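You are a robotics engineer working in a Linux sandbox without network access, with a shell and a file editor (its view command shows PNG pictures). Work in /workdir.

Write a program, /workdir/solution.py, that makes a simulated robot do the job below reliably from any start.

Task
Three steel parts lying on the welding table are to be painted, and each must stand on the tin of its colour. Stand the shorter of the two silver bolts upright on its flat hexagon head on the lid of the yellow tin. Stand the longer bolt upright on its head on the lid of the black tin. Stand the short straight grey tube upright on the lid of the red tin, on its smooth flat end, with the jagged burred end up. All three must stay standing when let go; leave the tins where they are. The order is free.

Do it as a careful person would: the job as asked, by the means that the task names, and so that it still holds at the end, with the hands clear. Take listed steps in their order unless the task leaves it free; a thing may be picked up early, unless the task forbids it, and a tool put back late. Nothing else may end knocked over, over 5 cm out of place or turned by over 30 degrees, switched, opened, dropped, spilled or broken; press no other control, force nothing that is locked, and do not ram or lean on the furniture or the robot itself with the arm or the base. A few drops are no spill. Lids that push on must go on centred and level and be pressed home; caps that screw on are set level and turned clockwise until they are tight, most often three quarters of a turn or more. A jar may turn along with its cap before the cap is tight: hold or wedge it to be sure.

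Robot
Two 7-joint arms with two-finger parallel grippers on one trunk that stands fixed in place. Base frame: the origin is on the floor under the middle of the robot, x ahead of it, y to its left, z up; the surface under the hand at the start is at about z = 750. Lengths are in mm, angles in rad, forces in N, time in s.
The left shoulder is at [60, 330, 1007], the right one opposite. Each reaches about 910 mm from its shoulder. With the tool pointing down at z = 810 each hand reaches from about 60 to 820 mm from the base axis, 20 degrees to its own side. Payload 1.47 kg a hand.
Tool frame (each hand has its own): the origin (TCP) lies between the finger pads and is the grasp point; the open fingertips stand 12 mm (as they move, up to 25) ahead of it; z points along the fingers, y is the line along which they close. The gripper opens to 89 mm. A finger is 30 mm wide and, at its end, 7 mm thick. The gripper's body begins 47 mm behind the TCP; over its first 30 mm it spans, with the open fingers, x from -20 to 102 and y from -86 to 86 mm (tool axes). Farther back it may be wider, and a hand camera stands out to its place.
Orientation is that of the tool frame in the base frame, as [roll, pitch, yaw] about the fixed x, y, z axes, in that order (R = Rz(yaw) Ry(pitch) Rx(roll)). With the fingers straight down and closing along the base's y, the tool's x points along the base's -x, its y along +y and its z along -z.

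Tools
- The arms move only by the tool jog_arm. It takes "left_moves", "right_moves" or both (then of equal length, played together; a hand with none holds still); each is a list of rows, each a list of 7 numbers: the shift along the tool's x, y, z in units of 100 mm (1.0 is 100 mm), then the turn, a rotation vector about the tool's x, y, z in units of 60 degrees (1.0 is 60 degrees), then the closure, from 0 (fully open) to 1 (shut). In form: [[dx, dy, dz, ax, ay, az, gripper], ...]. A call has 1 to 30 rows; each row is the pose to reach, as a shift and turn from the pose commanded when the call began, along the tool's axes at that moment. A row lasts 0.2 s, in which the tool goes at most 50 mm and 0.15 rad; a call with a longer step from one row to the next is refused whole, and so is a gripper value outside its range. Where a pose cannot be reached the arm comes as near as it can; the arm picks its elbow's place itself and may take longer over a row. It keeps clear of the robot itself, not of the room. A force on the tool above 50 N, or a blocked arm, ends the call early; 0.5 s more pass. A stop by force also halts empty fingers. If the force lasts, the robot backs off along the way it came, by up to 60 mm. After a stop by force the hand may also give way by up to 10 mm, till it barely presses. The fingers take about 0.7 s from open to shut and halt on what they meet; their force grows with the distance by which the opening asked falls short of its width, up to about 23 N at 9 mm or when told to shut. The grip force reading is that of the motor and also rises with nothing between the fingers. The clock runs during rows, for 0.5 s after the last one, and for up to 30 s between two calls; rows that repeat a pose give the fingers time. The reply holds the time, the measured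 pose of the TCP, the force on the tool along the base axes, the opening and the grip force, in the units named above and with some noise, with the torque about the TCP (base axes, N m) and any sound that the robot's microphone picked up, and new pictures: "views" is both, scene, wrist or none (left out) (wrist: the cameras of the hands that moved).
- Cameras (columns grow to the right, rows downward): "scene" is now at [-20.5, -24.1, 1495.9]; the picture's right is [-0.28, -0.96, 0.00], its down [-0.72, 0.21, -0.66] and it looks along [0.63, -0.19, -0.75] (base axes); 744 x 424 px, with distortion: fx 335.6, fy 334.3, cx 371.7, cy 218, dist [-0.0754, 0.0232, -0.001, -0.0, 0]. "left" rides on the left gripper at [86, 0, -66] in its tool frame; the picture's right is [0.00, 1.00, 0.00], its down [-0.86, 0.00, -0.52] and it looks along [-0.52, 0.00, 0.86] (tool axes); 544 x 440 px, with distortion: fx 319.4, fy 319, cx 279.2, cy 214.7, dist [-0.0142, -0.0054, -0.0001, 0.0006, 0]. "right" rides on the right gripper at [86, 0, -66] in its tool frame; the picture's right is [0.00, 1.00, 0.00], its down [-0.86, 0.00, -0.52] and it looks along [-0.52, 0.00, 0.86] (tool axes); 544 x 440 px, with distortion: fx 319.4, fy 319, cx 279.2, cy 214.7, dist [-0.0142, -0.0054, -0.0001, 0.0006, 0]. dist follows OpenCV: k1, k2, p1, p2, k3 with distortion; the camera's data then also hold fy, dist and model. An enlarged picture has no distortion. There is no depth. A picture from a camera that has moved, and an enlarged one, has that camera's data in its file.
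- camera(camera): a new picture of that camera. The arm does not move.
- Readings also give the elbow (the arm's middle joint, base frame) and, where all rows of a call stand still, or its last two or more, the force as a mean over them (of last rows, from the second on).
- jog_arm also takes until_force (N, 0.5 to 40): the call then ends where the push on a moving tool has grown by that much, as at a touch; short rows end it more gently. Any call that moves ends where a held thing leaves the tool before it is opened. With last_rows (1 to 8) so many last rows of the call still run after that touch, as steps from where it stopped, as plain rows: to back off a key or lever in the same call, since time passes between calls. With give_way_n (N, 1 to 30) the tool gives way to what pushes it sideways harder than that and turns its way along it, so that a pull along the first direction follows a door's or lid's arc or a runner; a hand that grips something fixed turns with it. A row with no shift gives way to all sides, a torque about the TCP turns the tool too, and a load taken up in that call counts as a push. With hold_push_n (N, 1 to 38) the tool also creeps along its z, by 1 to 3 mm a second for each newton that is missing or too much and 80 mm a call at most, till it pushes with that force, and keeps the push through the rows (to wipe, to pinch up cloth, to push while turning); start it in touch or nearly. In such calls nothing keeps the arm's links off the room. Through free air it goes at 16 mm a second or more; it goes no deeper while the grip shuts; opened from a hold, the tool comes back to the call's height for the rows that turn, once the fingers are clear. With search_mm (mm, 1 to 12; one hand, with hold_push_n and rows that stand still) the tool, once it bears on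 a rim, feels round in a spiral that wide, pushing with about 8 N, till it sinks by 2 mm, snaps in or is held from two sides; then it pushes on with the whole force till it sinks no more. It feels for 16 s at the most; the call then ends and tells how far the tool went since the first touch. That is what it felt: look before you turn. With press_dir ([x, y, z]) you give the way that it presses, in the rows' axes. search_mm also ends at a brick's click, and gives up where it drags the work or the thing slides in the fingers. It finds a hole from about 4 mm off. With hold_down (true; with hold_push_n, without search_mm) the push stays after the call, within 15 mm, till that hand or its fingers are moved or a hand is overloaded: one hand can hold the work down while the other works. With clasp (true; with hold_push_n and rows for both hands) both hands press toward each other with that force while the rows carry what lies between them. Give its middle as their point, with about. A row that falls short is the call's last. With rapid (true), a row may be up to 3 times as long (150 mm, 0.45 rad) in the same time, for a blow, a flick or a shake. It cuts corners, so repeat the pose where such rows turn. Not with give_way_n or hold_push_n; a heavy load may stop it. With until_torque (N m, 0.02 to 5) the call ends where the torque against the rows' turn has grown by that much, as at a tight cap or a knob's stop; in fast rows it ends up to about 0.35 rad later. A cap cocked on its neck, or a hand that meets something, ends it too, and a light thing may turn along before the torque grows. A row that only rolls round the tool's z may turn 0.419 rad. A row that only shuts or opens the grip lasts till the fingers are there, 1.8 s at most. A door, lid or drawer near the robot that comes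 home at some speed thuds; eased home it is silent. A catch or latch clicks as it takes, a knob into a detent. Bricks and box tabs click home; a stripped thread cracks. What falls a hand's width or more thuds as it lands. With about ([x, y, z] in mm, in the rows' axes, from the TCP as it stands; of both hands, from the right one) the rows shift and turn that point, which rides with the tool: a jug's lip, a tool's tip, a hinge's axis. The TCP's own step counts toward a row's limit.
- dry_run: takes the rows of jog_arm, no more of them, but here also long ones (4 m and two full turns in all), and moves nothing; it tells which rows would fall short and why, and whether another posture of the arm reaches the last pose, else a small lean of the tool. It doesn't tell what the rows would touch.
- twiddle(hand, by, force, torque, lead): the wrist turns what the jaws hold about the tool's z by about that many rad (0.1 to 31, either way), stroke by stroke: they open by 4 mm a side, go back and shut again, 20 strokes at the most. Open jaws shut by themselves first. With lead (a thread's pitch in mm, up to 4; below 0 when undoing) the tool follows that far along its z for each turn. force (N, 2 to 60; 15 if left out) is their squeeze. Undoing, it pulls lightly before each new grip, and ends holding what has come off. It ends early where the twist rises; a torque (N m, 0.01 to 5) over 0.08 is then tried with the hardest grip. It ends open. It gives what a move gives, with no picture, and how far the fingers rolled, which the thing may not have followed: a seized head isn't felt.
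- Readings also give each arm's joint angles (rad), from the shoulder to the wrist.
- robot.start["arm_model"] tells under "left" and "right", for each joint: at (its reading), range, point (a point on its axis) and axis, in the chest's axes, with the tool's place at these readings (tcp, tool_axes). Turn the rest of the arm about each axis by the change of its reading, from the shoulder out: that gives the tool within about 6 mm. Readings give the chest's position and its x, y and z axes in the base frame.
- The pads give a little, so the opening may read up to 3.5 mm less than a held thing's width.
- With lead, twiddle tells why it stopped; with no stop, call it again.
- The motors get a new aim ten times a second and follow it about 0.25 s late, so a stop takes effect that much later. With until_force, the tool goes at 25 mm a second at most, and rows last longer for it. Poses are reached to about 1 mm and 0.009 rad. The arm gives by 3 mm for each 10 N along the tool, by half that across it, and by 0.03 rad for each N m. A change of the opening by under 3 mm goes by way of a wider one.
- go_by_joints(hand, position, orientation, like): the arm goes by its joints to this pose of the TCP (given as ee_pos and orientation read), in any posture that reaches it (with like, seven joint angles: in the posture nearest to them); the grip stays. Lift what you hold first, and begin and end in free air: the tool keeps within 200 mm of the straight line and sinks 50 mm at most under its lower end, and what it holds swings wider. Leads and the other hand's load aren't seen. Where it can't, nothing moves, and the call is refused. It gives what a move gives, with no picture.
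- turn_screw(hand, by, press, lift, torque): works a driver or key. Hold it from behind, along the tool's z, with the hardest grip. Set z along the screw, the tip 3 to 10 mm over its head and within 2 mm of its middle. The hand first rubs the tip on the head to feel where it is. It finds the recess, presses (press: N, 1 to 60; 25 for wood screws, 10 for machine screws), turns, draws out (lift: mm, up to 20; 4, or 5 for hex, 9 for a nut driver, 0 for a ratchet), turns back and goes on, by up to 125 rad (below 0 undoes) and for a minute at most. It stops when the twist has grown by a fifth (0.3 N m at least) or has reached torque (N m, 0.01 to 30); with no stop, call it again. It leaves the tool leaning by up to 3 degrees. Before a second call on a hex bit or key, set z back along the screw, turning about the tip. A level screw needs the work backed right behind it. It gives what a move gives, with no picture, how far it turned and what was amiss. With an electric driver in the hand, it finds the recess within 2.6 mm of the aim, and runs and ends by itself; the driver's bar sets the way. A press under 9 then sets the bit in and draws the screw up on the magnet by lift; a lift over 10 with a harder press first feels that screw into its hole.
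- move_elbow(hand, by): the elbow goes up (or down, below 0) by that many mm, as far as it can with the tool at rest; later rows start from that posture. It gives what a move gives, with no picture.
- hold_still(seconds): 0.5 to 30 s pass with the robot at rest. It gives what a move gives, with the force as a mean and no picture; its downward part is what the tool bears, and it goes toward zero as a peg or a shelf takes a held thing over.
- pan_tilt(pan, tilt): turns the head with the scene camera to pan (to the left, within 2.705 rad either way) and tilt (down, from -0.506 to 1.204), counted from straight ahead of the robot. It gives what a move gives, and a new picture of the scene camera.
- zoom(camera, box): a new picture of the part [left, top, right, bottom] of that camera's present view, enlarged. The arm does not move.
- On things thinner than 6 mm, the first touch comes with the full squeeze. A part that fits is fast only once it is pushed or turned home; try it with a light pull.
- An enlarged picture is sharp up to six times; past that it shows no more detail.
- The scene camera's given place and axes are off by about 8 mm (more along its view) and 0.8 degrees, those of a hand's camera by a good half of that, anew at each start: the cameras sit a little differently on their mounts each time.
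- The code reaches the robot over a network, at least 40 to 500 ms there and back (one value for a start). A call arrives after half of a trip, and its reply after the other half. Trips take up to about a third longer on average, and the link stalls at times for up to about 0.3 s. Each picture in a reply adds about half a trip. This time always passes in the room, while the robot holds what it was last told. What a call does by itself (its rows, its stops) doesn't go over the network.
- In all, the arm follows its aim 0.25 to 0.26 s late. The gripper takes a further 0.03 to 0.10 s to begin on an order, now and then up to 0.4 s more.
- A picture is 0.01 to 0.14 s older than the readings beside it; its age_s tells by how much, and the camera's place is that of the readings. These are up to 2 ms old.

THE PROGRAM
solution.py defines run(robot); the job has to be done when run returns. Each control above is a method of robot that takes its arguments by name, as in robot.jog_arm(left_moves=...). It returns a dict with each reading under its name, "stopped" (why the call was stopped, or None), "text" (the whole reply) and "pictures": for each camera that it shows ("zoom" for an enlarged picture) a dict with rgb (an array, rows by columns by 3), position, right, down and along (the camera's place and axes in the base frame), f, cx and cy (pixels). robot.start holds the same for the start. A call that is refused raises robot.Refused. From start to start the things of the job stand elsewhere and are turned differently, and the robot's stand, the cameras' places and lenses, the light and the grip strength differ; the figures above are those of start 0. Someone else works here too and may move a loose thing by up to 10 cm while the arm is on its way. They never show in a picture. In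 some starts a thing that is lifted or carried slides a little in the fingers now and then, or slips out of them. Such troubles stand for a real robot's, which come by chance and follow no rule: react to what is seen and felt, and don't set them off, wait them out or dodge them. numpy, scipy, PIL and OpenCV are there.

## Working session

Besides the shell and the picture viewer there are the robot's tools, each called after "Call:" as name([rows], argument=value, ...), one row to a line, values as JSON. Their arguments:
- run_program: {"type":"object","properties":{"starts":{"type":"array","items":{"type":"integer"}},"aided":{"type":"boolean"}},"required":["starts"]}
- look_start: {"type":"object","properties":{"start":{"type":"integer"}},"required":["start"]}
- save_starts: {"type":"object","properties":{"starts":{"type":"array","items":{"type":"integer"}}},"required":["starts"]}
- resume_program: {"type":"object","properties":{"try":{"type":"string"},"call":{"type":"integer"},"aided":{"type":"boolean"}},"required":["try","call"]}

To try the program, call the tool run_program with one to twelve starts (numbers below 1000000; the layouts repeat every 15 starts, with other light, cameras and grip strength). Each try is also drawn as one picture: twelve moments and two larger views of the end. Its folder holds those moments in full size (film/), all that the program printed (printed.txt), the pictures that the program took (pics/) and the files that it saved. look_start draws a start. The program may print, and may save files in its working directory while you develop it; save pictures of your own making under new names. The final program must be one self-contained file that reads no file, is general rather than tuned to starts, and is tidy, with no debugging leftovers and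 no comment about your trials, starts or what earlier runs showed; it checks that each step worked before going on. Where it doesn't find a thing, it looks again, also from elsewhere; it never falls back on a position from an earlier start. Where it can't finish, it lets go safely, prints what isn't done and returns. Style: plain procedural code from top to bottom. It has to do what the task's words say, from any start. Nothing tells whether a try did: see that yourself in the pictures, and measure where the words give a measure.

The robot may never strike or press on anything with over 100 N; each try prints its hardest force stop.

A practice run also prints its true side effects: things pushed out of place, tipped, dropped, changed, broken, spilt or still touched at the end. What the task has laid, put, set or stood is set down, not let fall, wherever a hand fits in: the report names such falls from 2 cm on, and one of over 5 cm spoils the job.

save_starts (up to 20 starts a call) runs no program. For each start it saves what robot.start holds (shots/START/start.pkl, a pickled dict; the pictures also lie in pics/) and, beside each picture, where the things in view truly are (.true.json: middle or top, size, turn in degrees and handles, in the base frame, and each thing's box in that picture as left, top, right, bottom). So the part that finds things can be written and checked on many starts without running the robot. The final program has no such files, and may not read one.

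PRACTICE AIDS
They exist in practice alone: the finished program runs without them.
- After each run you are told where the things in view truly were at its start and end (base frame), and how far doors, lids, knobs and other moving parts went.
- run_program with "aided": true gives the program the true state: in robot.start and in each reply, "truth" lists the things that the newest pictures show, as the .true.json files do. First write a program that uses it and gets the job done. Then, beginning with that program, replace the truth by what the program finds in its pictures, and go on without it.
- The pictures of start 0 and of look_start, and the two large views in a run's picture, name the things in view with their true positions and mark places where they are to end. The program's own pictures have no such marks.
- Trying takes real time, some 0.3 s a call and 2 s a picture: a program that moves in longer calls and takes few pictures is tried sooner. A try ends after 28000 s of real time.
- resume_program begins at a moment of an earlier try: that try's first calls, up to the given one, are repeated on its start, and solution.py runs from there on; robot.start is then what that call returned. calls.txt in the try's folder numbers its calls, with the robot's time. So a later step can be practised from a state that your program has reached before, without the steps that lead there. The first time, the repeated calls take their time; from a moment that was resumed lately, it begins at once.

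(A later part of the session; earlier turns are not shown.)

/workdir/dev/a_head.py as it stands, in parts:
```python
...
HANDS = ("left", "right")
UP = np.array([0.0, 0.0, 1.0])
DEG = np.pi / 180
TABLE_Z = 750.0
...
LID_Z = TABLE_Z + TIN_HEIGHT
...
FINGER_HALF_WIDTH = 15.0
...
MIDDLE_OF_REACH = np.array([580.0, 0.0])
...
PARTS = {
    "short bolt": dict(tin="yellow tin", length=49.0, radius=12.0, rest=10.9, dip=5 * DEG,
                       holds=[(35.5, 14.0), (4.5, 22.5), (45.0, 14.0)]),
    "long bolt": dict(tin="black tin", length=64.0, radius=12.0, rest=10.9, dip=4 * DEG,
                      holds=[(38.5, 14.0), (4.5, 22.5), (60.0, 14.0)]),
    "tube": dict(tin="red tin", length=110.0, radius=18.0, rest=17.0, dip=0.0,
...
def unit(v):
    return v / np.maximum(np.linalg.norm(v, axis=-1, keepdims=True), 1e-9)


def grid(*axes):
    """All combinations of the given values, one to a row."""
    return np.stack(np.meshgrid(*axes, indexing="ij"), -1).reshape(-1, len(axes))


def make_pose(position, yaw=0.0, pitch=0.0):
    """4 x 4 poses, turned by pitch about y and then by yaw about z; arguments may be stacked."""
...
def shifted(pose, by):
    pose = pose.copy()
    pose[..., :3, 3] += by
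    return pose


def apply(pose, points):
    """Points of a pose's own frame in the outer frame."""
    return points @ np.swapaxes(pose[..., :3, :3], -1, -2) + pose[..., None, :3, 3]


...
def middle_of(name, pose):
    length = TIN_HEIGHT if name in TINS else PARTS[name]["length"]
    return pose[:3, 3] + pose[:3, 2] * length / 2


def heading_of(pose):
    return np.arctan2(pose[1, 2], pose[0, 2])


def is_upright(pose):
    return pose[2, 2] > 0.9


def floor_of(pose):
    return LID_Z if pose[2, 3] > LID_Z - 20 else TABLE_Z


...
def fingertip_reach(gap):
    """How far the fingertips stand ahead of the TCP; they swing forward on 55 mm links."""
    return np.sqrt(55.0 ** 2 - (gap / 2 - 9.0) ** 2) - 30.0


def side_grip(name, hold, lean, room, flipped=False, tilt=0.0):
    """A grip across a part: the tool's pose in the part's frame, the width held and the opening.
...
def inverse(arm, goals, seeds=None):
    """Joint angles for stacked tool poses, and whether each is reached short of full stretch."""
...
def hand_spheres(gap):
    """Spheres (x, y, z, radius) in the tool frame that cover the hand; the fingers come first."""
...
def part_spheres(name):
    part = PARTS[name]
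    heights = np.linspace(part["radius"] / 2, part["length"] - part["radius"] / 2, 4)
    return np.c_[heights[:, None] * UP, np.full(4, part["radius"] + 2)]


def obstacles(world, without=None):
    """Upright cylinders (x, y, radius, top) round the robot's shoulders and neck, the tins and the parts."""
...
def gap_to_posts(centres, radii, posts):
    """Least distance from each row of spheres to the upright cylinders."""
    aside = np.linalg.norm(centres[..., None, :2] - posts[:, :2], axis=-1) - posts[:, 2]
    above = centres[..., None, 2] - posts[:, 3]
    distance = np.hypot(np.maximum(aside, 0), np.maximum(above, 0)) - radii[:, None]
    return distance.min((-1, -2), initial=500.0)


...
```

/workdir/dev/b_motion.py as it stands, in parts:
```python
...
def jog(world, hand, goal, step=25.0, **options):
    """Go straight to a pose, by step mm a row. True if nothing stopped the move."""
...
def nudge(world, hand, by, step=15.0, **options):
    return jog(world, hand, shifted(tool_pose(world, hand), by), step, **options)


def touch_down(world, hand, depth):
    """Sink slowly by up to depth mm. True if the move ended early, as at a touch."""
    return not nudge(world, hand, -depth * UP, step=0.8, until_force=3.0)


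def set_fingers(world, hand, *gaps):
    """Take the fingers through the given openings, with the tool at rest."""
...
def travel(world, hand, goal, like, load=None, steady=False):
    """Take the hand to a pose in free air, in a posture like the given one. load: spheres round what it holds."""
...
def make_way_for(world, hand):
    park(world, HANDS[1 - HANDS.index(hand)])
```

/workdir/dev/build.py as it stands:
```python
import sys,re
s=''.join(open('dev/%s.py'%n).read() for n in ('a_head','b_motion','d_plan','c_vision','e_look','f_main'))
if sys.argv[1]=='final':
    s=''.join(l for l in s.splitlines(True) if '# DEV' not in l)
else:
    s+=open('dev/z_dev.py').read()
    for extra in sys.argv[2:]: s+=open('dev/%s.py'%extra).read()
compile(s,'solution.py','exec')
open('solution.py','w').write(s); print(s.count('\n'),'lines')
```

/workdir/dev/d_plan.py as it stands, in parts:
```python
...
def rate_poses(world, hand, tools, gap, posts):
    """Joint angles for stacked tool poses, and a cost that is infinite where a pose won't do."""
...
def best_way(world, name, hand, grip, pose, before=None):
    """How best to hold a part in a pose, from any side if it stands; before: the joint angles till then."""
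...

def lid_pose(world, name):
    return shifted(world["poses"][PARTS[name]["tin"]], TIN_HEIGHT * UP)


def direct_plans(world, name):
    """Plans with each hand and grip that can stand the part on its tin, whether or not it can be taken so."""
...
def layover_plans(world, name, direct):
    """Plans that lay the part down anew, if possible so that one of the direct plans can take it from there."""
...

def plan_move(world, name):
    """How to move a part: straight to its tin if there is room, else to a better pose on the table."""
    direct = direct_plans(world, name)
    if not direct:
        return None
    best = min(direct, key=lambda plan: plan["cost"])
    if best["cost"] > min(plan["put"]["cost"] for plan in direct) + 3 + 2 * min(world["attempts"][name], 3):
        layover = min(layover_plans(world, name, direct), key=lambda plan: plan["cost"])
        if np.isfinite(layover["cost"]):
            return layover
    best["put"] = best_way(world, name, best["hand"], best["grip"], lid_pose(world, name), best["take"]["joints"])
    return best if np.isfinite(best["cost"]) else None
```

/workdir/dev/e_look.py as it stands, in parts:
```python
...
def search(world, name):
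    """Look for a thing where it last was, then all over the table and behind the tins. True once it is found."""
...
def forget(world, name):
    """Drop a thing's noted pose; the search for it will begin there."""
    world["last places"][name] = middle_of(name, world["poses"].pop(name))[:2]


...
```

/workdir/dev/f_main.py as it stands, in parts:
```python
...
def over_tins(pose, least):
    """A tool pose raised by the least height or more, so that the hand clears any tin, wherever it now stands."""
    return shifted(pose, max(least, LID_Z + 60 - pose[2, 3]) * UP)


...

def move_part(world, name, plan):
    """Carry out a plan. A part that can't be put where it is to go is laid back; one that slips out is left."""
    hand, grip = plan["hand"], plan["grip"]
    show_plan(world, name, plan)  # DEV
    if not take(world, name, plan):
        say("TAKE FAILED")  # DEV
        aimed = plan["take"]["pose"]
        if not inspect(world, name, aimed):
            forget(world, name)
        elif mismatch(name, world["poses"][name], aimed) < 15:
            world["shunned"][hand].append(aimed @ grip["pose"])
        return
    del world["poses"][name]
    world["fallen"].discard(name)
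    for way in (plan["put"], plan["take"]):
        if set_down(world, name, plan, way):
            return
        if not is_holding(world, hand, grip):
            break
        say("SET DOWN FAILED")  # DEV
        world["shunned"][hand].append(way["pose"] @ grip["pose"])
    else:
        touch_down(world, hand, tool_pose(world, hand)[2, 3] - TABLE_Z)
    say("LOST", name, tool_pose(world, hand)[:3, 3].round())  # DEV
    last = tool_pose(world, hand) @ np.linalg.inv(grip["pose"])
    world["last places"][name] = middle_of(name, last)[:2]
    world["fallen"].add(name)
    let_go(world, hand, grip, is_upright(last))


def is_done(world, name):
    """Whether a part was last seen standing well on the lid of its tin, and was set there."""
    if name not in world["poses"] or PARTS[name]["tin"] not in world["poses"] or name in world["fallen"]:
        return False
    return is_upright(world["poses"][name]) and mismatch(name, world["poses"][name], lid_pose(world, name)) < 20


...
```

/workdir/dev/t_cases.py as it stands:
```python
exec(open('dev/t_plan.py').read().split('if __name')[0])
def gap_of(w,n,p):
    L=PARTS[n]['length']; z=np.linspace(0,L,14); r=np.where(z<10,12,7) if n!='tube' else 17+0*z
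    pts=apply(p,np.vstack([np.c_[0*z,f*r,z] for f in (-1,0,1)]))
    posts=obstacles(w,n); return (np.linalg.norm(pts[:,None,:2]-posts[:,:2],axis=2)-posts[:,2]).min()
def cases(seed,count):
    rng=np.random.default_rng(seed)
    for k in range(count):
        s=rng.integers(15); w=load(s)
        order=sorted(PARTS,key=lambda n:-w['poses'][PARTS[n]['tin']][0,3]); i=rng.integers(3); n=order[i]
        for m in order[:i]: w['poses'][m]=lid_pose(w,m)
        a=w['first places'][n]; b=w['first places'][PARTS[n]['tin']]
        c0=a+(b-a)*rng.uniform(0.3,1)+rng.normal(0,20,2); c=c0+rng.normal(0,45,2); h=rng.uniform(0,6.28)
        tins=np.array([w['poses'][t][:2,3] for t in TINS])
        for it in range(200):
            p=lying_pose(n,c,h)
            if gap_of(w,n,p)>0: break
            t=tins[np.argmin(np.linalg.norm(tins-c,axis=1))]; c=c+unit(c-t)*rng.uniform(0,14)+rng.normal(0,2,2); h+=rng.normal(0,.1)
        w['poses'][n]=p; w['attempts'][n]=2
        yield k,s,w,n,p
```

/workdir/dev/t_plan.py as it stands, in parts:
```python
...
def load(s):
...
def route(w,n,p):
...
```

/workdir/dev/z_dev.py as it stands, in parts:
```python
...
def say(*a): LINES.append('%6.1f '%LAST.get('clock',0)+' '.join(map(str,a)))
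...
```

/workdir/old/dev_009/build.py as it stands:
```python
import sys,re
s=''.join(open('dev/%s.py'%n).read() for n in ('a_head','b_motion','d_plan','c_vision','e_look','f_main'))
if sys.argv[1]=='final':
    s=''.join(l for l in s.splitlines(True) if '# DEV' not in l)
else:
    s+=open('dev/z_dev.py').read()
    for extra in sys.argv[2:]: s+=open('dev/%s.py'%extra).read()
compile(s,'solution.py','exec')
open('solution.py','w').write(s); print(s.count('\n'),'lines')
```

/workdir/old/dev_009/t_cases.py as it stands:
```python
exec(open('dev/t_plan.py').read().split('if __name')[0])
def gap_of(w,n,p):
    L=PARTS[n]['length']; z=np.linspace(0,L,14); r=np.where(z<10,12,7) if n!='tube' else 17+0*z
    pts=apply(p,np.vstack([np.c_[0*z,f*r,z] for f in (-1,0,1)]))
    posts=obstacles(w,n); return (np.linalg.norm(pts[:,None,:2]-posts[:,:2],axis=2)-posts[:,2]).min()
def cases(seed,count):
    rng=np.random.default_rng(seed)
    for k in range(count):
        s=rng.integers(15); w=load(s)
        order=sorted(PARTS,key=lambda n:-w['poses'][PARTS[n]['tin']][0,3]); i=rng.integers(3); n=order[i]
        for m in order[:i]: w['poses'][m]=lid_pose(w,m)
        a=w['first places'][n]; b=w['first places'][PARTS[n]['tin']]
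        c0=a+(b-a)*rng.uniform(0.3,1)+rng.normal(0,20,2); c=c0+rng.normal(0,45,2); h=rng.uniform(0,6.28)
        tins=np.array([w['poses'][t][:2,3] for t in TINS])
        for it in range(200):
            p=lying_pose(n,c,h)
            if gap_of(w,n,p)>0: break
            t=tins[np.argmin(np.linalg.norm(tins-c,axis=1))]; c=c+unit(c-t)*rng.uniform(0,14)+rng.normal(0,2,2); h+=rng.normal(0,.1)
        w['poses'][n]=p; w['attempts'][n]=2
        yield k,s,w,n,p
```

```bash
cd /workdir; cat >> dev/d_plan.py <<'E'


def plan_push(world, name):
    """How to slide a lying part that can't be gripped toward open ground, with the shut fingers."""
    pose, posts = world["poses"][name], obstacles(world, without=name)
    if is_upright(pose) or floor_of(pose) > TABLE_Z:
        return None
    spheres, fist = part_spheres(name), hand_spheres(0.0)
    centres, around = apply(pose, spheres[:, :3]), np.arange(0, 360, 20) * DEG
    yaws, leans = grid(around, np.arange(-60, 61, 15) * DEG).T
    tools = make_pose([0, 0, TABLE_Z + 2], yaws, np.pi + leans) @ make_pose([0, 0, -fingertip_reach(0.0)])
    tools = shifted(tools, FINGER_HALF_WIDTH * np.abs(np.sin(leans))[:, None] * UP)
    plans = []
    for centre, heading in itertools.product(centres * [1, 1, 0], around):
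        way = np.array([np.cos(heading), np.sin(heading), 0.0])
        rooms = gap_to_posts(centres + np.linspace(0 * way, 45 * way, 6)[:, None], spheres[:, 3], posts)
        if rooms.min() < min(rooms[0] - 1, 0):
            continue
        drawback = (abs(np.cross(centres.mean(0) - centre, way)[2]) / 8 - min(rooms[-1], 30) / 5
                    - 3 * way[:2] @ unit(MIDDLE_OF_REACH - centre[:2]))
        strokes = np.stack([shifted(tools, centre + along * way) for along in (-35, -5, 25)])
        strokes = strokes[:, gap_to_posts(apply(strokes, fist[:, :3]), fist[:, 3], posts).min(0) > 3]
        for hand in HANDS if strokes.size else ():
            joints, cost = rate_poses(world, hand, strokes[0], 0.0, obstacles(world))
            cost = (cost + rate_poses(world, hand, strokes[-1], 0.0, posts)[1]) / 2 + drawback
            best = np.argmin(cost)
            plans.append(dict(hand=hand, start=strokes[0, best], joints=joints[best], by=60 * way, cost=cost[best]))
    return min((plan for plan in plans if np.isfinite(plan["cost"])), key=lambda plan: plan["cost"], default=None)
E
cat > dev/t_push.py <<'E'
exec(open('dev/t_cases.py').read())
K=[0,18,44,56,80,106,180,206,260,278,280,286,75,79,91,111,149,171,173,181,235,247,249,275,283][int(sys.argv[1])::2]
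def extra():
    for k,(s,n,c,h) in enumerate([]): pass
for k,s,w,n,p in cases(1,300):
    if k not in K: continue
    out='%d %d %s %s %d gap %.0f:'%(k,s,n,middle_of(n,p)[:2].round(),round(heading_of(p)/DEG),gap_of(w,n,p))
    for it in range(4):
        t0=time.time(); pl=plan_push(w,n)
        if pl is None: out+=' NO PUSH'; break
        g=pl['start']; top=shifted(g,max(65,LID_Z+60-g[2,3])*UP); q,ok=inverse(w['arms'][pl['hand']],top[None],pl['joints'][None])
        out+=' push %s %s c%.0f lean %d up %s %.0fs'%(pl['hand'][0],pl['by'][:2].round(),pl['cost'],np.degrees(np.arccos(-g[2,2])),ok[0],time.time()-t0)
        w['poses'][n]=shifted(w['poses'][n],pl['by']*0.7)
        m=plan_move(w,n)
        if m: out+=' -> c%.1f %s'%(m['take']['cost'],route(w,n,m)[:8]); break
    print(out,flush=True)
E
(python3 dev/t_push.py 0 > /tmp/a.txt 2>&1 &  python3 dev/t_push.py 1 > /tmp/b.txt 2>&1; wait); cat /tmp/a.txt /tmp/b.txt
```

```text
0 7 long bolt [759. 136.] -63 gap 5: push r [60.  0.] c4 lean 59 up True 3s -> c8.9 okTrue l
44 4 long bolt [724. 199.] -41 gap 10: NO PUSH
75 0 tube [728. 293.] 75 gap 2: push l [-46. -39.] c1 lean 59 up True 4s -> c0.0 okTrue l
80 1 long bolt [776. -94.] -157 gap 5: push l [ 10. -59.] c3 lean 59 up True 1s -> c5.2 okTrue l
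91 4 long bolt [831. 130.] 113 gap 2: push l [56. 21.] c14 lean 44 up True 3s NO PUSH
149 14 short bolt [ 751. -164.] 58 gap 8: push r [46. 39.] c-0 lean 59 up True 2s NO PUSH
173 14 short bolt [ 745. -167.] 69 gap 9: push r [46. 39.] c1 lean 59 up True 1s NO PUSH
180 7 short bolt [ 906. -131.] 36 gap 1: NO PUSH
235 11 short bolt [874. -79.] 0 gap 9: NO PUSH
249 14 long bolt [ 764. -105.] -160 gap 5: NO PUSH
260 7 short bolt [ 932. -130.] 5 gap 3: NO PUSH
280 5 long bolt [661. 139.] 53 gap 2: push r [46. 39.] c11 lean 59 up True 0s NO PUSH
283 1 short bolt [ 729. -124.] -61 gap 4: push l [ 46. -39.] c6 lean 59 up True 1s -> c4.7 okTrue l
18 13 long bolt [ 717. -188.] 33 gap 0: NO PUSH
56 1 short bolt [ 731. -145.] 98 gap 3: NO PUSH
79 14 long bolt [786. -70.] 122 gap 6: push l [-10. -59.] c1 lean 59 up True 0s -> c10.5 okTrue l
106 11 short bolt [802. -68.] 5 gap 6: NO PUSH
111 4 long bolt [726. 221.] -160 gap 4: NO PUSH
171 4 long bolt [751. 143.] 23 gap 4: NO PUSH
181 6 short bolt [ 651. -187.] 112 gap 5: push r [-56.  21.] c-2 lean 59 up True 1s -> c5.6 okTrue l
206 14 long bolt [816.  37.] 91 gap 1: push r [46. 39.] c4 lean 59 up True 2s push l [56. 21.] c3 lean 59 up True 5s push l [-10. -59.] c7 lean 44 up True 11s push l [56. 21.] c7 lean 59 up True 5s
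247 11 short bolt [ 824. -197.] 120 gap 6: push r [ 56. -21.] c2 lean 59 up True 3s push r [46. 39.] c-2 lean 59 up True 7s push r [10. 59.] c3 lean 59 up True 7s NO PUSH
275 0 short bolt [ 824. -139.] 113 gap 0: push r [-56.  21.] c0 lean 59 up True 1s -> c11.0 okTrue l
278 12 short bolt [ 681. -127.] -138 gap 8: push r [30. 52.] c3 lean 59 up True 2s -> c13.0 okTrue l
286 14 long bolt [814.  45.] 70 gap 9: push l [46. 39.] c2 lean 59 up True 4s -> c5.4 okTrue l
```

```bash
cd /workdir; cat > dev/t_real.py <<'E'
exec(open('dev/t_cases.py').read())
for run,n in (('009_start54','long bolt'),('009_start59','long bolt'),('009_start49','long bolt')):
    R=pickle.load(open('runs/%s/rec.pkl'%run,'rb')); s=int(run[9:])%15
    w=load(s); w['poses']=dict(R[-1]['poses']); w['attempts'][n]=2
    if n not in w['poses']: w['poses'][n]=make_pose([726,185,750.])
    print({k:(middle_of(k,p).round(),round(heading_of(p)/DEG)) for k,p in w['poses'].items()},gap_of(w,n,w['poses'][n]))
    m=plan_move(w,n); print('move',m and m['take']['cost'])
    for it in range(3):
        pl=plan_push(w,n)
        if pl is None: print('NO PUSH'); break
        print(' push %s %s c%.0f lean %d'%(pl['hand'][0],pl['by'][:2].round(),pl['cost'],np.degrees(np.arccos(-pl['start'][2,2]))))
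        w['poses'][n]=shifted(w['poses'][n],pl['by']*0.7)
        m=plan_move(w,n)
        if m: print(' -> c%.1f %s'%(m['take']['cost'],route(w,n,m)[:8])); break
E
python3 dev/t_real.py; for s in 54 59; do grep -E 'inspect.*long bolt' runs/009_start$s/log.txt | tail -2; done; grep -E 'PLAN|LOST|INJECT' runs/009_start59/log.txt
```

```text
{'yellow tin': (array([ 816., -127.,  800.]), 0), 'black tin': (array([ 551., -135.,  800.]), 0), 'red tin': (array([511., 129., 800.]), 0), 'short bolt': (array([ 816., -127.,  874.]), 180), 'long bolt': (array([ 506., -101.,  759.]), 33), 'tube': (array([511., 129., 905.]), 0)} 3.470910829023893
move None
 push l [10. 59.] c-2 lean 59
 -> c1.9 okTrue l
{'yellow tin': (array([ 691., -140.,  800.]), 0), 'black tin': (array([835., -35., 800.]), 0), 'red tin': (array([731., 207., 800.]), 0), 'long bolt': (array([814., 167., 759.]), -101), 'tube': (array([731., 207., 905.]), 180), 'short bolt': (array([ 691., -140.,  874.]), 180)} 34.19332227498418
move None
 push l [ 56. -21.] c3 lean 59
 push l [56. 21.] c5 lean 59
NO PUSH
{'yellow tin': (array([ 896., -158.,  800.]), 0), 'black tin': (array([801., 199., 800.]), 0), 'red tin': (array([670., 157., 800.]), 0), 'short bolt': (array([ 896., -158.,  874.]), -180), 'tube': (array([670., 157., 905.]), -180), 'long bolt': (array([726., 185., 782.]), 0)} 14.779053106813734
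move None
NO PUSH
 410.3 #108 inspect left long bolt 0.64 [399  42] 68; 0.45 [399  42] -124  TRUE [400  42 759] yaw -22 tilt 93
 485.7 #125 inspect right long bolt 0.60 [ 506 -101] 33; 0.47 [ 507 -100] -158  TRUE [ 508 -101  759] yaw 130 tilt 93
 521.7 #108 inspect right long bolt 0.59 [816 168] -101; 0.30 [815 170] 71  TRUE [814 165 759] yaw 163 tilt 93
 572.9 #118 inspect right long bolt 0.61 [814 167] -100; 0.39 [814 169] 74  TRUE [814 165 759] yaw 163 tilt 93
  42.0 == PLAN long bolt left lay lean 0 w14 cost 1.2 [563   0] 0 -> [503   0] 40
  74.7 == PLAN long bolt left STAND lean 44 w14 cost 0.2 [503   0] 40 -> [835 -35] up lid
  95.0 LOST long bolt [514.   8. 821.]
 110.2 == PLAN long bolt left STAND lean 44 w14 cost 0.2 [508   1] 41 -> [835 -35] up lid
 133.4 LOST long bolt [728.  74. 897.]
 148.7 NO PLAN long bolt
 148.7 == PLAN tube left STAND lean 31 w34 cost 2.4 [465 180] -179 -> [732 207] up lid
 178.4 INJECT near tube
 179.9 LOST tube [692. 167. 957.]
 198.2 NO PLAN long bolt
 198.2 == PLAN tube left STAND lean 44 w34 cost 0.0 [667 111] -139 -> [732 207] up lid
 248.6 NO PLAN long bolt
 248.6 == PLAN short bolt left lay lean -20 w14 cost 1.6 [ 554 -138] 0 -> [494 -78] 40
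 298.6 NO PLAN long bolt
 298.6 == PLAN short bolt left STAND lean 44 w14 cost 0.0 [494 -78] 40 -> [ 689 -141] up lid
 325.9 LOST short bolt [458. -64. 846.]
 352.2 NO PLAN long bolt
 352.2 == PLAN short bolt left STAND lean 49 w14 cost 3.3 [480 -55] up -> [ 689 -141] up lid
 371.8 LOST short bolt [500. -47. 873.]
 391.3 NO PLAN long bolt
 391.3 == PLAN short bolt right STAND lean 31 w14 cost 1.9 [514 -85] -49 -> [ 689 -141] up lid
 426.5 INJECT lie short bolt
 429.8 LOST short bolt [ 684. -125.  885.]
 461.5 NO PLAN long bolt
 461.5 == PLAN short bolt left STAND lean 44 w14 cost 0.6 [ 690 -140] 101 lid -> [ 689 -141] up lid
 524.9 NO PLAN long bolt
 524.9 == PLAN short bolt left STAND lean 44 w14 cost 0.7 [ 690 -140] 101 lid -> [ 690 -143] up lid
 576.8 NO PLAN long bolt
```

```bash
cd /workdir; cat > dev/t_skew.py <<'E'
exec(open('dev/t_cases.py').read())
def skewed(w,n,p,S):
    out=[]; posts=obstacles(w,n)
    for s,hold in itertools.product(S,PARTS[n]['holds']):
        piv=apply(p,np.array([[0,0,hold[0]]]))[0]; q=make_pose(piv,s*DEG)@make_pose(-piv)@p
        if gap_of(w,n,q)<-3: continue
        room=hold[1]*(1/np.cos(s*DEG)-1)+30*abs(np.tan(s*DEG))+10
        T=np.array([q@side_grip(n,hold,l*DEG,room,f)['pose'] for l in (0,-20,20,-36,36,-50,50) for f in (0,1)])
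        for h in HANDS:
            c=rate_poses(w,h,T,hold[1]+room,posts)[1].min()
            if np.isfinite(c): out.append((round(c,1),s,hold[0],h))
    return sorted(out)[:2]
K=[0,18,44,56,80,106,180,206,260,278,280,286,75,79,91,111,149,171,173,181,235,247,249,275,283]
for k,s,w,n,p in cases(1,300):
    if k in K: print(k,n,'gap %.0f'%gap_of(w,n,p),skewed(w,n,p,(-45,-30,-15,15,30,45)),flush=True)
for run,n in (('009_start54','long bolt'),('009_start59','long bolt')):
    R=pickle.load(open('runs/%s/rec.pkl'%run,'rb')); s=int(run[9:])%15
    w=load(s); w['poses']=dict(R[-1]['poses']); print(run,skewed(w,n,w['poses'][n],(-45,-30,-15,15,30,45)))
E
python3 dev/t_skew.py
```

```text
0 long bolt gap 5 [(np.float64(7.3), -45, 60.0, 'right')]
18 long bolt gap 0 []
44 long bolt gap 10 []
56 short bolt gap 3 []
75 tube gap 2 [(np.float64(0.3), 45, 28.0, 'left'), (np.float64(0.6), -15, 96.0, 'left')]
79 long bolt gap 6 []
80 long bolt gap 5 []
91 long bolt gap 2 []
106 short bolt gap 6 []
111 long bolt gap 4 []
149 short bolt gap 8 []
171 long bolt gap 4 []
173 short bolt gap 9 []
180 short bolt gap 1 []
181 short bolt gap 5 []
206 long bolt gap 1 [(np.float64(5.3), 45, 60.0, 'left'), (np.float64(5.7), 45, 38.5, 'left')]
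235 short bolt gap 9 []
247 short bolt gap 6 []
249 long bolt gap 5 []
260 short bolt gap 3 []
275 short bolt gap 0 []
278 short bolt gap 8 [(np.float64(14.6), -45, 35.5, 'right')]
280 long bolt gap 2 []
283 short bolt gap 4 []
286 long bolt gap 9 [(np.float64(5.1), 45, 4.5, 'left'), (np.float64(10.0), 45, 38.5, 'left')]
009_start54 []
009_start59 [(np.float64(7.5), -30, 60.0, 'left')]
```

```bash
cd /workdir; python3 - <<'E'
p='dev/d_plan.py'; s=open(p).read()
push=s[s.index('def plan_push'):]; s=s[:s.index('def plan_push')].rstrip('\n')+'\n'
push='''def plan_push(world, name):
    """How to slide a lying part toward open ground with the shut fingers; None if they can't get at it."""
    pose, posts = world["poses"][name], obstacles(world, without=name)
    if is_upright(pose) or floor_of(pose) > TABLE_Z:
        return None
    spheres, fist = part_spheres(name), hand_spheres(0.0)
    centres, around = apply(pose, spheres[:, :3]), np.arange(0, 360, 20) * DEG
    yaws, leans = grid(around, np.arange(-60, 61, 15) * DEG).T
    tips = (TABLE_Z + FINGER_HALF_WIDTH * np.abs(np.sin(leans)))[:, None] * UP
    tools = make_pose(tips, yaws, np.pi + leans) @ make_pose([0, 0, -fingertip_reach(0.0)])
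    plans = []
    for centre, heading in itertools.product(centres * [1, 1, 0], around):
        way = np.array([np.cos(heading), np.sin(heading), 0.0])
        rooms = gap_to_posts(centres + np.linspace(0 * way, 45 * way, 6)[:, None], spheres[:, 3], posts)
        strokes = np.stack([shifted(tools, centre + along * way) for along in (-35, -5, 25)])
        strokes = strokes[:, gap_to_posts(apply(strokes, fist[:, :3]), fist[:, 3], posts).min(0) > 3]
        if rooms.min() < min(rooms[0] - 1, 0) or not strokes.size:
            continue
        off_centre = abs(np.cross(centres.mean(0) - centre, way)[2])
        gain = min(rooms[-1], 30) / 5 + 3 * way[:2] @ unit(MIDDLE_OF_REACH - centre[:2]) - off_centre / 8
        for hand in HANDS:
            joints, cost = rate_poses(world, hand, strokes[0], 0.0, obstacles(world))
            cost = (cost + rate_poses(world, hand, strokes[-1], 0.0, posts)[1]) / 2 - gain
            best = np.argmin(cost)
            plans.append(dict(hand=hand, start=strokes[0, best], joints=joints[best], push=60 * way, cost=cost[best]))
    return cheapest(plans)


'''
s=s.replace('def plan_move(world, name):',push+'def plan_move(world, name):')
old=s[s.index('def plan_move(world, name):'):]
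new='''def plan_move(world, name):
    """How to move a part: straight to its tin if there is room, else to a better pose on the table."""
    direct = direct_plans(world, name)
    if not direct:
        return None
    best = cheapest(direct)
    bearable = min(plan["put"]["cost"] for plan in direct) + 3 + 2 * min(world["attempts"][name], 3)
    if best is None or best["cost"] > bearable:
        layover = cheapest(layover_plans(world, name, direct))
        if layover or best is None:
            return layover or plan_push(world, name)
    best["put"] = best_way(world, name, best["hand"], best["grip"], lid_pose(world, name), best["take"]["joints"])
    return best
'''
s=s.replace(old,new)
s=s.replace('''def lid_pose(world, name):''','''def cheapest(plans):
    return min((plan for plan in plans if np.isfinite(plan["cost"])), key=lambda plan: plan["cost"], default=None)


def lid_pose(world, name):''')
open(p,'w').write(s)

p='dev/f_main.py'; s=open(p).read()
s=s.replace('''def is_done(world, name):''','''def push_part(world, name, plan):
    """Slide a part along the table with the shut fingers. It has to be looked for anew after that."""
    hand, start = plan["hand"], plan["start"]
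    say("== PUSH", name, hand, plan["push"], plan["cost"])  # DEV
    make_way_for(world, hand)
    set_fingers(world, hand, 1.0)
    if travel(world, hand, over_tins(start, 65), plan["joints"]):
        if jog(world, hand, shifted(start, 6 * UP), step=5.0, until_force=5.0) and touch_down(world, hand, 16):
            nudge(world, hand, 3 * UP)
            nudge(world, hand, plan["push"], step=4.0, until_force=3.0)
        nudge(world, hand, 65 * UP)
    world["shunned"][hand].append(start)
    forget(world, name)


def is_done(world, name):''')
s=s.replace('''        move_part(world, name, plan)

    for hand''','''        if "push" in plan:
            push_part(world, name, plan)
        else:
            move_part(world, name, plan)

    for hand''')
open(p,'w').write(s)
E
python3 dev/build.py dev; tail -3 runs/009_start54/calls.txt | cut -c1-200; tail -3 runs/009_start59/calls.txt | cut -c1-200;  tail -3 runs/009_start61/calls.txt | cut -c1-200; grep -n -E 'LOST|INJECT' runs/009_start61/log.txt runs/009_start49/log.txt
```

```text
1370 lines
399 621.6 s zoom
400 622.5 s zoom
401 623.5 s zoom
348 573.0 s zoom
349 576.8 s go_by_joints
350 576.8 s zoom
486 866.2 s zoom
487 866.9 s zoom
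488 868.1 s zoom
runs/009_start61/log.txt:90: 126.1 LOST long bolt [521.   3. 852.]
runs/009_start61/log.txt:123: 174.0 INJECT near long bolt
runs/009_start61/log.txt:125: 175.8 LOST long bolt [774. -18. 935.]
runs/009_start61/log.txt:286: 413.8 INJECT near short bolt
runs/009_start61/log.txt:288: 415.6 LOST short bolt [ 622. -134.  931.]
runs/009_start61/log.txt:454: 673.7 LOST short bolt [590. -87. 919.]
runs/009_start61/log.txt:542: 812.3 INJECT low tube
runs/009_start61/log.txt:545: 815.4 LOST tube [549. 182. 931.]
runs/009_start49/log.txt:96: 127.0 INJECT near short bolt
runs/009_start49/log.txt:98: 128.7 LOST short bolt [ 808. -170.  932.]
runs/009_start49/log.txt:184: 245.3 INJECT near long bolt
runs/009_start49/log.txt:186: 246.9 LOST long bolt [716. 203. 936.]
runs/009_start49/log.txt:317: 417.2 INJECT low tube
runs/009_start49/log.txt:320: 420.1 LOST tube [669. 167. 931.]
```

Call:
resume_program(try="009_start54", call=401, aided=true)

```text
start 54: the program ran to its end; ended at 894 s after 160 calls; force stops 0; side effects: none; picture: runs/010_start54/film.png
truly, at the start (base frame, mm): 40 mm hex bolt middle [454.0, -140.0, 759.0], turned -90.0 degrees; yellow enamel tin middle [816.0, -127.0, 800.0], turned 145.0 degrees; 55 mm hex bolt middle [462.0, 0.0, 759.0], turned -90.0 degrees; black enamel tin middle [551.0, -133.0, 800.0], turned 33.0 degrees; tube stub middle [365.0, 180.0, 767.0], turned -90.0 degrees; primer tin middle [512.0, 128.0, 800.0], turned 173.0 degrees; tube handle middle [633.0, -386.0, 764.0], turned -148.0 degrees
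truly, at the end (base frame, mm): 40 mm hex bolt middle [818.0, -126.0, 874.0], turned -110.0 degrees; yellow enamel tin middle [816.0, -127.0, 800.0], turned 145.0 degrees; 55 mm hex bolt middle [550.0, -133.0, 882.0], turned 82.0 degrees; black enamel tin middle [551.0, -133.0, 800.0], turned 33.0 degrees; tube stub middle [509.0, 125.0, 905.0], turned -59.0 degrees; primer tin middle [512.0, 128.0, 800.0], turned 173.0 degrees; tube handle middle [633.0, -386.0, 764.0], turned -148.0 degrees
truly, parts that move: locking pliers lever turns from 0 (shut) to 30 (open) degrees: 0 at the start, 0 to 0 on the way, 0 at the end; locking pliers lever turns from 0 (shut) to 30 (open) degrees: 0 at the start, 0 to 0 on the way, 0 at the end; locking pliers lever turns from 0 (shut) to 30 (open) degrees: 0 at the start, 0 to 0 on the way, 0 at the end
clock 891 real 572 {'PLAN': 4, 'LOST': 1, 'FAILED': 0, 'REFUSED': 0}
```

```bash
cd /workdir; grep -A22 '== PUSH' runs/010_start54/log.txt | cut -c1-230; grep -E '==|LOST' runs/010_start54/log.txt
```

```text
 671.8 == PUSH long bolt left [10.42 59.09  0.  ] -1.9119097539654382
 680.0    . l fingers [483.1, 279.4, 1038.6]  gap 0.2 20.2 F [-0.6, -0.4, 0.7] q [-0.15 -0.23  0.02  2.15  0.53  1.25  1.44]  
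 680.0 route 34 [1059. 1070.]
 680.8    . l jog 1 [482.7, 279.3, 1058.9] miss 0.5 0.000 gap 0.2 20.4 F [0.2, 0.5, -0.3] q [-0.15 -0.24  0.01  2.1   0.52  1.3   1.46]  
 683.3    . l swing 0.05 [463.2, -162.2, 1069.4] miss 0.6 0.004 gap 0.2 20.0 F [0.3, 0.1, 0.5] q [ 1.25  0.84 -0.05  0.82 -0.96  1.82  1.82]  
 686.0    . l jog 11 [463.5, -162.4, 911.2] miss 1.3 0.008 gap 0.2 20.4 F [0.4, 0.0, 0.3] q [ 1.2   0.91  0.03  1.11 -0.98  1.62  2.13]  
 691.4    . l jog 24 [463.3, -162.4, 795.0] miss 0.6 0.005 gap 0.2 19.9 F [-0.2, -0.1, 0.6] q [ 1.2   1.11  0.01  1.07 -0.97  1.52  2.25]  
 692.6    . l jog 3 [462.0, -162.0, 780.5] miss 1.3 0.007 gap 0.2 20.3 F [1.0, -0.2, -0.5] q [ 1.2   1.13  0.01  1.08 -0.97  1.5   2.27]  
 695.5    . l jog 21 [462.4, -162.0, 775.1] miss 10.6 0.001 gap 0.2 20.5 F [-0.4, -0.9, 1.5] q [ 1.2   1.14  0.01  1.07 -0.97  1.5   2.27] stopped in row 11 (left hand): the force on the tool changed by as much as was asked; the c
 696.2    . l jog 1 [463.3, -161.8, 778.5] miss 1.0 0.000 gap 0.2 20.5 F [-0.1, 0.2, 0.1] q [ 1.2   1.13  0.01  1.07 -0.97  1.5   2.26]  
 700.0    . l jog 16 [473.5, -103.1, 778.2] miss 0.5 0.002 gap 0.2 20.0 F [-0.4, -0.3, 0.0] q [ 1.14  0.94 -0.01  1.42 -1.02  1.37  2.37]  
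 701.6    . l jog 5 [472.1, -101.2, 843.1] miss 2.4 0.003 gap 0.2 19.9 F [0.5, 0.5, -0.3] q [ 1.15  0.8  -0.01  1.48 -1.    1.42  2.3 ]  
 701.6 route 31 [1003. 1070.]
 703.6    . l jog 7 [471.3, -102.8, 1002.7] miss 1.8 0.000 gap 0.2 20.5 F [0.9, -0.2, -0.2] q [ 1.17  0.59 -0.01  1.39 -0.97  1.59  2.06]  
 706.0    . l swing 0.00 [379.9, 429.4, 1070.2] miss 0.4 0.006 gap 0.2 20.2 F [0.1, 0.9, -0.7] q [-0.3  -0.49  0.    2.21  0.    1.42  1.44]  
 706.0 #14 is_still_there scene yellow tin 0.79 [ 820 -130] up; 0.07 [ 791 -100] up  TRUE [ 816 -127  800] yaw 145 tilt 0
 706.0 #15 is_still_there scene black tin 0.79 [ 549 -134] up  TRUE [ 551 -133  800] yaw 33 tilt 0
 706.0 #16 is_still_there scene red tin 0.70 [510 131] up; 0.02 [487  96] up  TRUE [512 128 800] yaw 173 tilt 0
 706.0 #17 is_still_there scene short bolt 0.60 [ 822 -129] up lid; 0.36 [ 830 -130] up lid  TRUE [ 818 -126  874] yaw -110 tilt 0
 706.0 #18 search_head scene long bolt 0.49 [520 -81] 24; 0.41 [537 -74] 27  TRUE [525 -82 759] yaw 121 tilt 94
 706.0 route 88 [1070.  958.]
 712.3    . r swing 0.03 [480.1, -80.6, 957.1] miss 0.6 0.007 gap 60.1 0.1 F [-0.6, -0.6, 0.3] q [ 0.57 -0.16  0.03  2.41 -0.62  0.53  1.09]  
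 712.3 #19 inspect right long bolt 0.60 [524 -81] 25; 0.36 [523 -76] -156  TRUE [525 -82 759] yaw 121 tilt 94
 671.8 == PUSH long bolt left [10.42 59.09  0.  ] -1.9119097539654382
 715.4 == PLAN long bolt right lay lean 0 w64 cost 73.6 [524 -81] 25 -> [507 -40] 59
 755.7 == PLAN long bolt right lay lean 20 w14 cost 8.4 [507 -40] 59 -> [507 -40] 180
 788.6 LOST long bolt [496. -36. 872.]
 804.7 == PLAN long bolt right lay lean -36 w22 cost 25.9 [513  48] 116 -> [507 -40] -160
 847.6 == PLAN long bolt right STAND lean 49 w14 cost 1.9 [507 -40] -160 -> [ 552 -132] up lid
```

View /workdir/runs/010_start54/film.png

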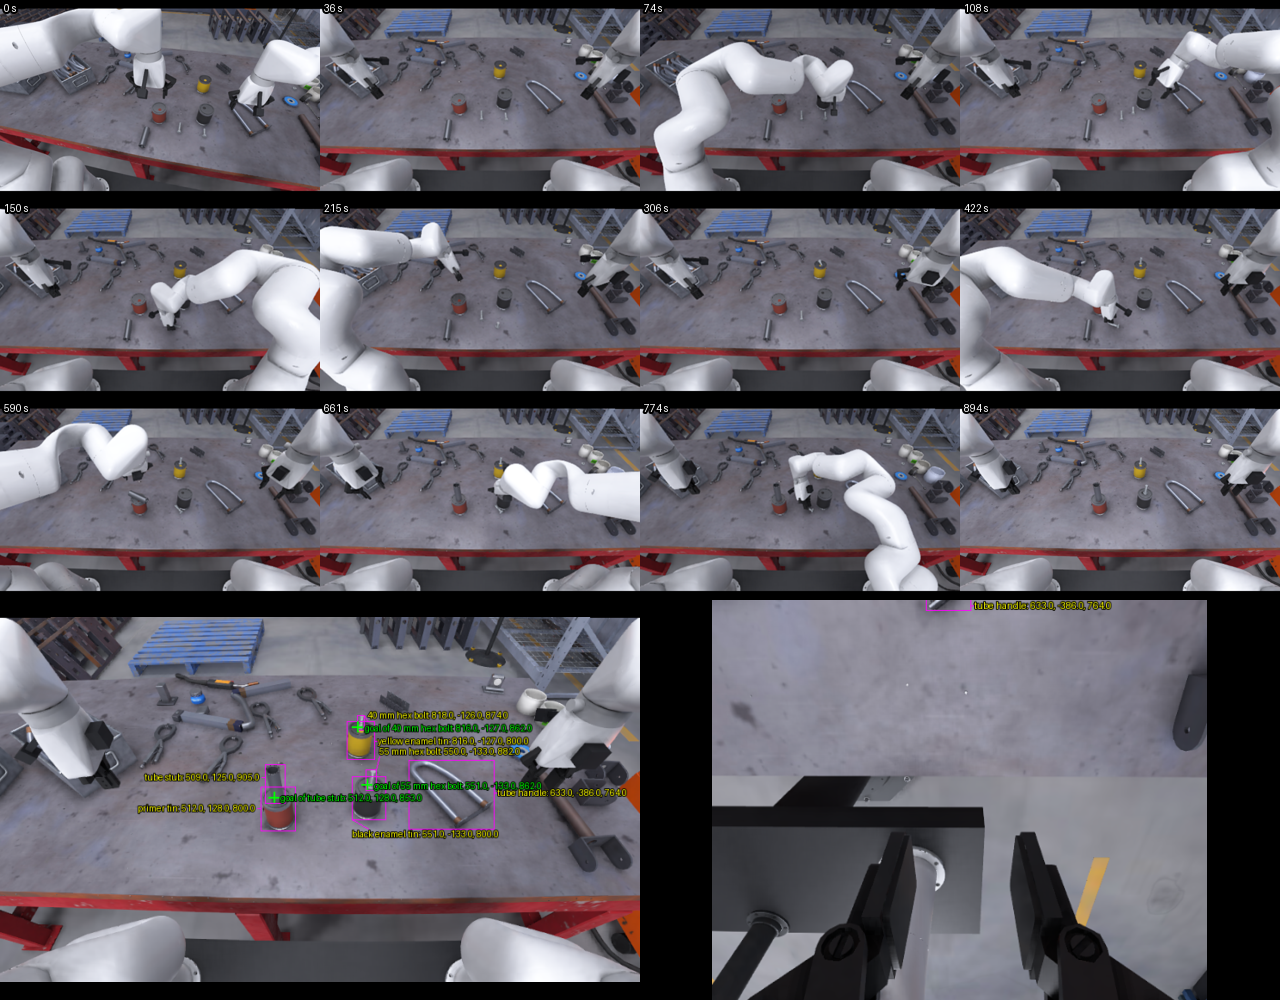

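```bash
cd /workdir; cat > dev/t_slips.py <<'E'
import glob,re,numpy as np,sys
for f in sorted(sum([glob.glob('runs/%s/log.txt'%p) for p in sys.argv[1:]],[])):
    L=open(f).read().split('\n')
    for i,l in enumerate(L):
        m=re.search(r'LOST (tube|\w+ bolt) \[(.*?)\]',l)
        if not m or any('INJECT' in x for x in L[i-4:i]): continue
        p=np.array(m[2].split(),float); plan=[x for x in L[:i] if '== PLAN' in x][-1]
        t=next((re.search(r'TRUE \[(.*?)\].*tilt (\d+)',x) for x in L[i:] if m[1] in x and 'TRUE' in x),None)
        q=np.array(t[1].split(),float) if t else np.zeros(3)
        print(f[5:-8],m[1][:5],'STAND' if 'STAND' in plan else 'lay  ',p,'->',q,'%3d'%np.linalg.norm((p-q)[:2]),t and t[2],plan.split('cost')[1][5:])
E
python3 dev/t_slips.py '00[6-9]*' '010*'
```

```text
006_start0 short STAND [ 566. -148.  919.] -> [ 506. -162.  759.]  61 95 [ 554 -138] -40 -> [863 -96] up lid
006_start0 short STAND [ 778. -124.  999.] -> [ 774. -190.  759.]  66 95 [ 505 -159] -153 -> [863 -96] up lid
006_start1 tube STAND [351. 180. 840.] -> [364. 181. 767.]  13 90 [366 180] -179 -> [547 192] up lid
006_start12 tube lay   [372. 168. 819.] -> [341. 203. 767.]  46 90 [315 231] -179 -> [375 171] -140
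006_start3 long  lay   [502. -48. 820.] -> [516. -43. 759.]  14 93 [562 -52] 0 -> [502 -52] 80
006_start3 long  STAND [515. -31. 920.] -> [518.  35. 759.]  66 93 [517 -45] 107 -> [869 100] up lid
006_start3 long  STAND [512.  45. 902.] -> [430.  52. 759.]  82 93 [519  36] 126 -> [869 100] up lid
006_start3 short lay   [ 567. -192.  818.] -> [ 565. -179.  759.]  13 95 [ 555 -191] 0 -> [ 555 -191] -40
006_start3 short STAND [ 567. -203.  900.] -> [ 578. -212.  759.]  14 95 [ 555 -191] -40 -> [669 -69] up lid
006_start3 tube STAND [452. 132. 927.] -> [468. 135. 767.]  16 90 [461 130] -179 -> [616 163] up lid
006_start9 short lay   [404. -76. 820.] -> [452. -76. 759.]  48 95 [ 455 -141] 0 -> [402 -61] -100
006_start9 short STAND [397. -76. 919.] -> [ 393. -108.  759.]  32 95 [402 -61] -100 -> [ 817 -127] up lid
006_start9 long  lay   [464.  -1. 820.] -> [479.  23. 759.]  28 93 [462  -1] 0 -> [402  -1] -80
006_start9 tube STAND [353. 178. 909.] -> [367.  33. 767.] 145 90 [365 179] -179 -> [511 127] up lid
007_start37 short STAND [ 568. -152.  880.] -> [ 533. -193.  759.]  53 95 [ 555 -141] -40 -> [873 -90] up lid
007_start37 tube STAND [516. 205. 922.] -> [560. 311. 767.] 114 90 [465 183] 179 -> [661 293] up lid
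007_start38 short STAND [639. -80. 952.] -> [599. -71. 759.]  41 95 [ 555 -190] 0 -> [ 773 -190] up lid
007_start43 short STAND [ 455. -147.  909.] -> [ 452. -145.  759.]   3 95 [ 444 -129] -59 -> [ 788 -122] up lid
007_start43 short STAND [ 557. -221.  936.] -> [ 508. -351.  759.] 138 95 [ 451 -144] -64 -> [ 788 -122] up lid
007_start43 long  STAND [522. -51. 901.] -> [514. -52. 759.]   8 93 [512 -49] 0 -> [ 639 -187] up lid
007_start43 long  STAND [527. -52. 901.] -> [517. -52. 759.]  10 93 [514 -51] 2 -> [ 639 -187] up lid
007_start44 long  lay   [634.  62. 817.] -> [703.  21. 759.]  80 93 [630  64] 1 -> [562  61] -80
007_start44 long  STAND [709.  43. 904.] -> [632.  44. 759.]  77 93 [702  23] 83 -> [830 -38] up lid
007_start44 short STAND [ 667. -123.  932.] -> [ 627. -139.  759.]  43 95 [492 -81] 40 -> [ 693 -143] up lid
007_start44 short lay   [ 625. -139.  918.] -> [ 608. -126.  759.]  21 95  [ 626 -139] -115 -> [ 552 -141] -120
008_start45 tube STAND [636. 226. 918.] -> [698. 168. 767.]  84 90 [464 178] -179 -> [763 207] up lid
008_start45 tube lay   [681. 125. 920.] -> [698. 172. 767.]  49 90 [698 167] 79 -> [524 178] 119
008_start45 tube STAND [551. 198. 874.] -> [539. 165. 767.]  35 90 [524 178] 119 -> [763 207] up lid
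008_start45 long  STAND [518.  66. 900.] -> [511.  77. 759.]  13 93 [502  59] 20 -> [679 -35] up lid
008_start46 long  STAND [475.  -0. 936.] -> [476.  11. 759.]  11 93 [462   1] 0 -> [844 -50] up lid
008_start46 long  STAND [659.  55. 873.] -> [631.  89. 759.]  44 93 [474  11] 16 -> [844 -50] up lid
008_start46 tube lay   [360. 118. 817.] -> [368. 140. 767.]  23 90 [364 180] -179 -> [364 120] -160
008_start46 tube STAND [354. 136. 910.] -> [369. 140. 767.]  15 90 [367 140] -163 -> [560 294] up lid
008_start46 tube STAND [571. 299. 960.] -> [562. 291. 905.]  12 0 [563 292] up lid -> [560 294] up lid
008_start48 long  STAND [796. 101. 938.] -> [805.  84. 782.]  19 0 [806  85] up -> [913 163] up lid
008_start48 long  STAND [790. 101. 932.] -> [841.  89. 759.]  52 93 [801  82] up -> [913 163] up lid
008_start48 long  lay   [473.   5. 865.] -> [541.   1. 759.]  68 93  [843  88] 24 -> [502  11] 20
008_start48 short STAND [ 551. -184.  859.] -> [ 547. -204.  774.]  20 0 [ 554 -190] -40 -> [666 -69] up lid
008_start48 short STAND [ 661. -122.  930.] -> [ 616. -129.  759.]  45 95 [ 544 -202] up -> [666 -69] up lid
008_start48 tube STAND [452. 129. 859.] -> [471.  80. 767.]  52 90 [465 127] -179 -> [614 162] up lid
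009_start53 tube STAND [540. 162. 865.] -> [525. 137. 767.]  29 90 [464 129] 179 -> [782 141] up lid
009_start53 short STAND [ 570. -203.  879.] -> [ 581. -195.  759.]  13 95 [ 555 -190] -40 -> [ 773 -186] up lid
009_start53 short STAND [ 638. -281.  903.] -> [ 571. -332.  759.]  84 95 [ 581 -194] -60 -> [ 773 -186] up lid
009_start53 short STAND [ 583. -345.  820.] -> [ 578. -337.  759.]   9 95 [ 571 -332] -52 -> [ 773 -186] up lid
009_start53 short STAND [ 583. -356.  860.] -> [ 560. -399.  759.]  48 95 [ 579 -337] -72 -> [ 773 -186] up lid
009_start53 short STAND [ 758. -167.  941.] -> [ 749. -155.  858.]  15 100 [ 774 -189] 125 lid -> [ 773 -188] up lid
009_start54 short lay   [ 460. -139.  898.] -> [ 460. -137.  759.]   2 95 [ 453 -141] 0 -> [401 -61] -100
009_start54 short STAND [ 387. -100.  914.] -> [390. -88. 774.]  12 0 [393 -81] -100 -> [ 816 -128] up lid
009_start54 long  lay   [402.  -6. 820.] -> [416.   2. 759.]  16 93 [461  -1] 0 -> [401  -1] -80
009_start54 long  STAND [420. -57. 912.] -> [400.  42. 759.] 101 93 [416   3] -101 -> [ 551 -135] up lid
009_start54 tube STAND [356. 184. 845.] -> [402. 159. 767.]  52 90 [363 180] -179 -> [511 128] up lid
009_start59 long  STAND [514.   8. 821.] -> [508.   1. 759.]   9 93 [503   0] 40 -> [835 -35] up lid
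009_start59 long  STAND [728.  74. 897.] -> [814. 165. 759.] 125 93 [508   1] 41 -> [835 -35] up lid
009_start59 short STAND [458. -64. 846.] -> [482. -58. 774.]  24 0 [494 -78] 40 -> [ 689 -141] up lid
009_start59 short STAND [500. -47. 873.] -> [514. -87. 759.]  42 95 [480 -55] up -> [ 689 -141] up lid
009_start61 long  STAND [521.   3. 852.] -> [421.   1. 759.] 100 93 [379  60] 0 -> [846 -50] up lid
009_start61 short STAND [590. -87. 919.] -> [615. -44. 759.]  49 95 [ 597 -106] 100 -> [ 677 -148] up lid
010_start54 long  lay   [496. -36. 872.] -> [513.  48. 759.]  85 93 [507 -40] 59 -> [507 -40] 180
```

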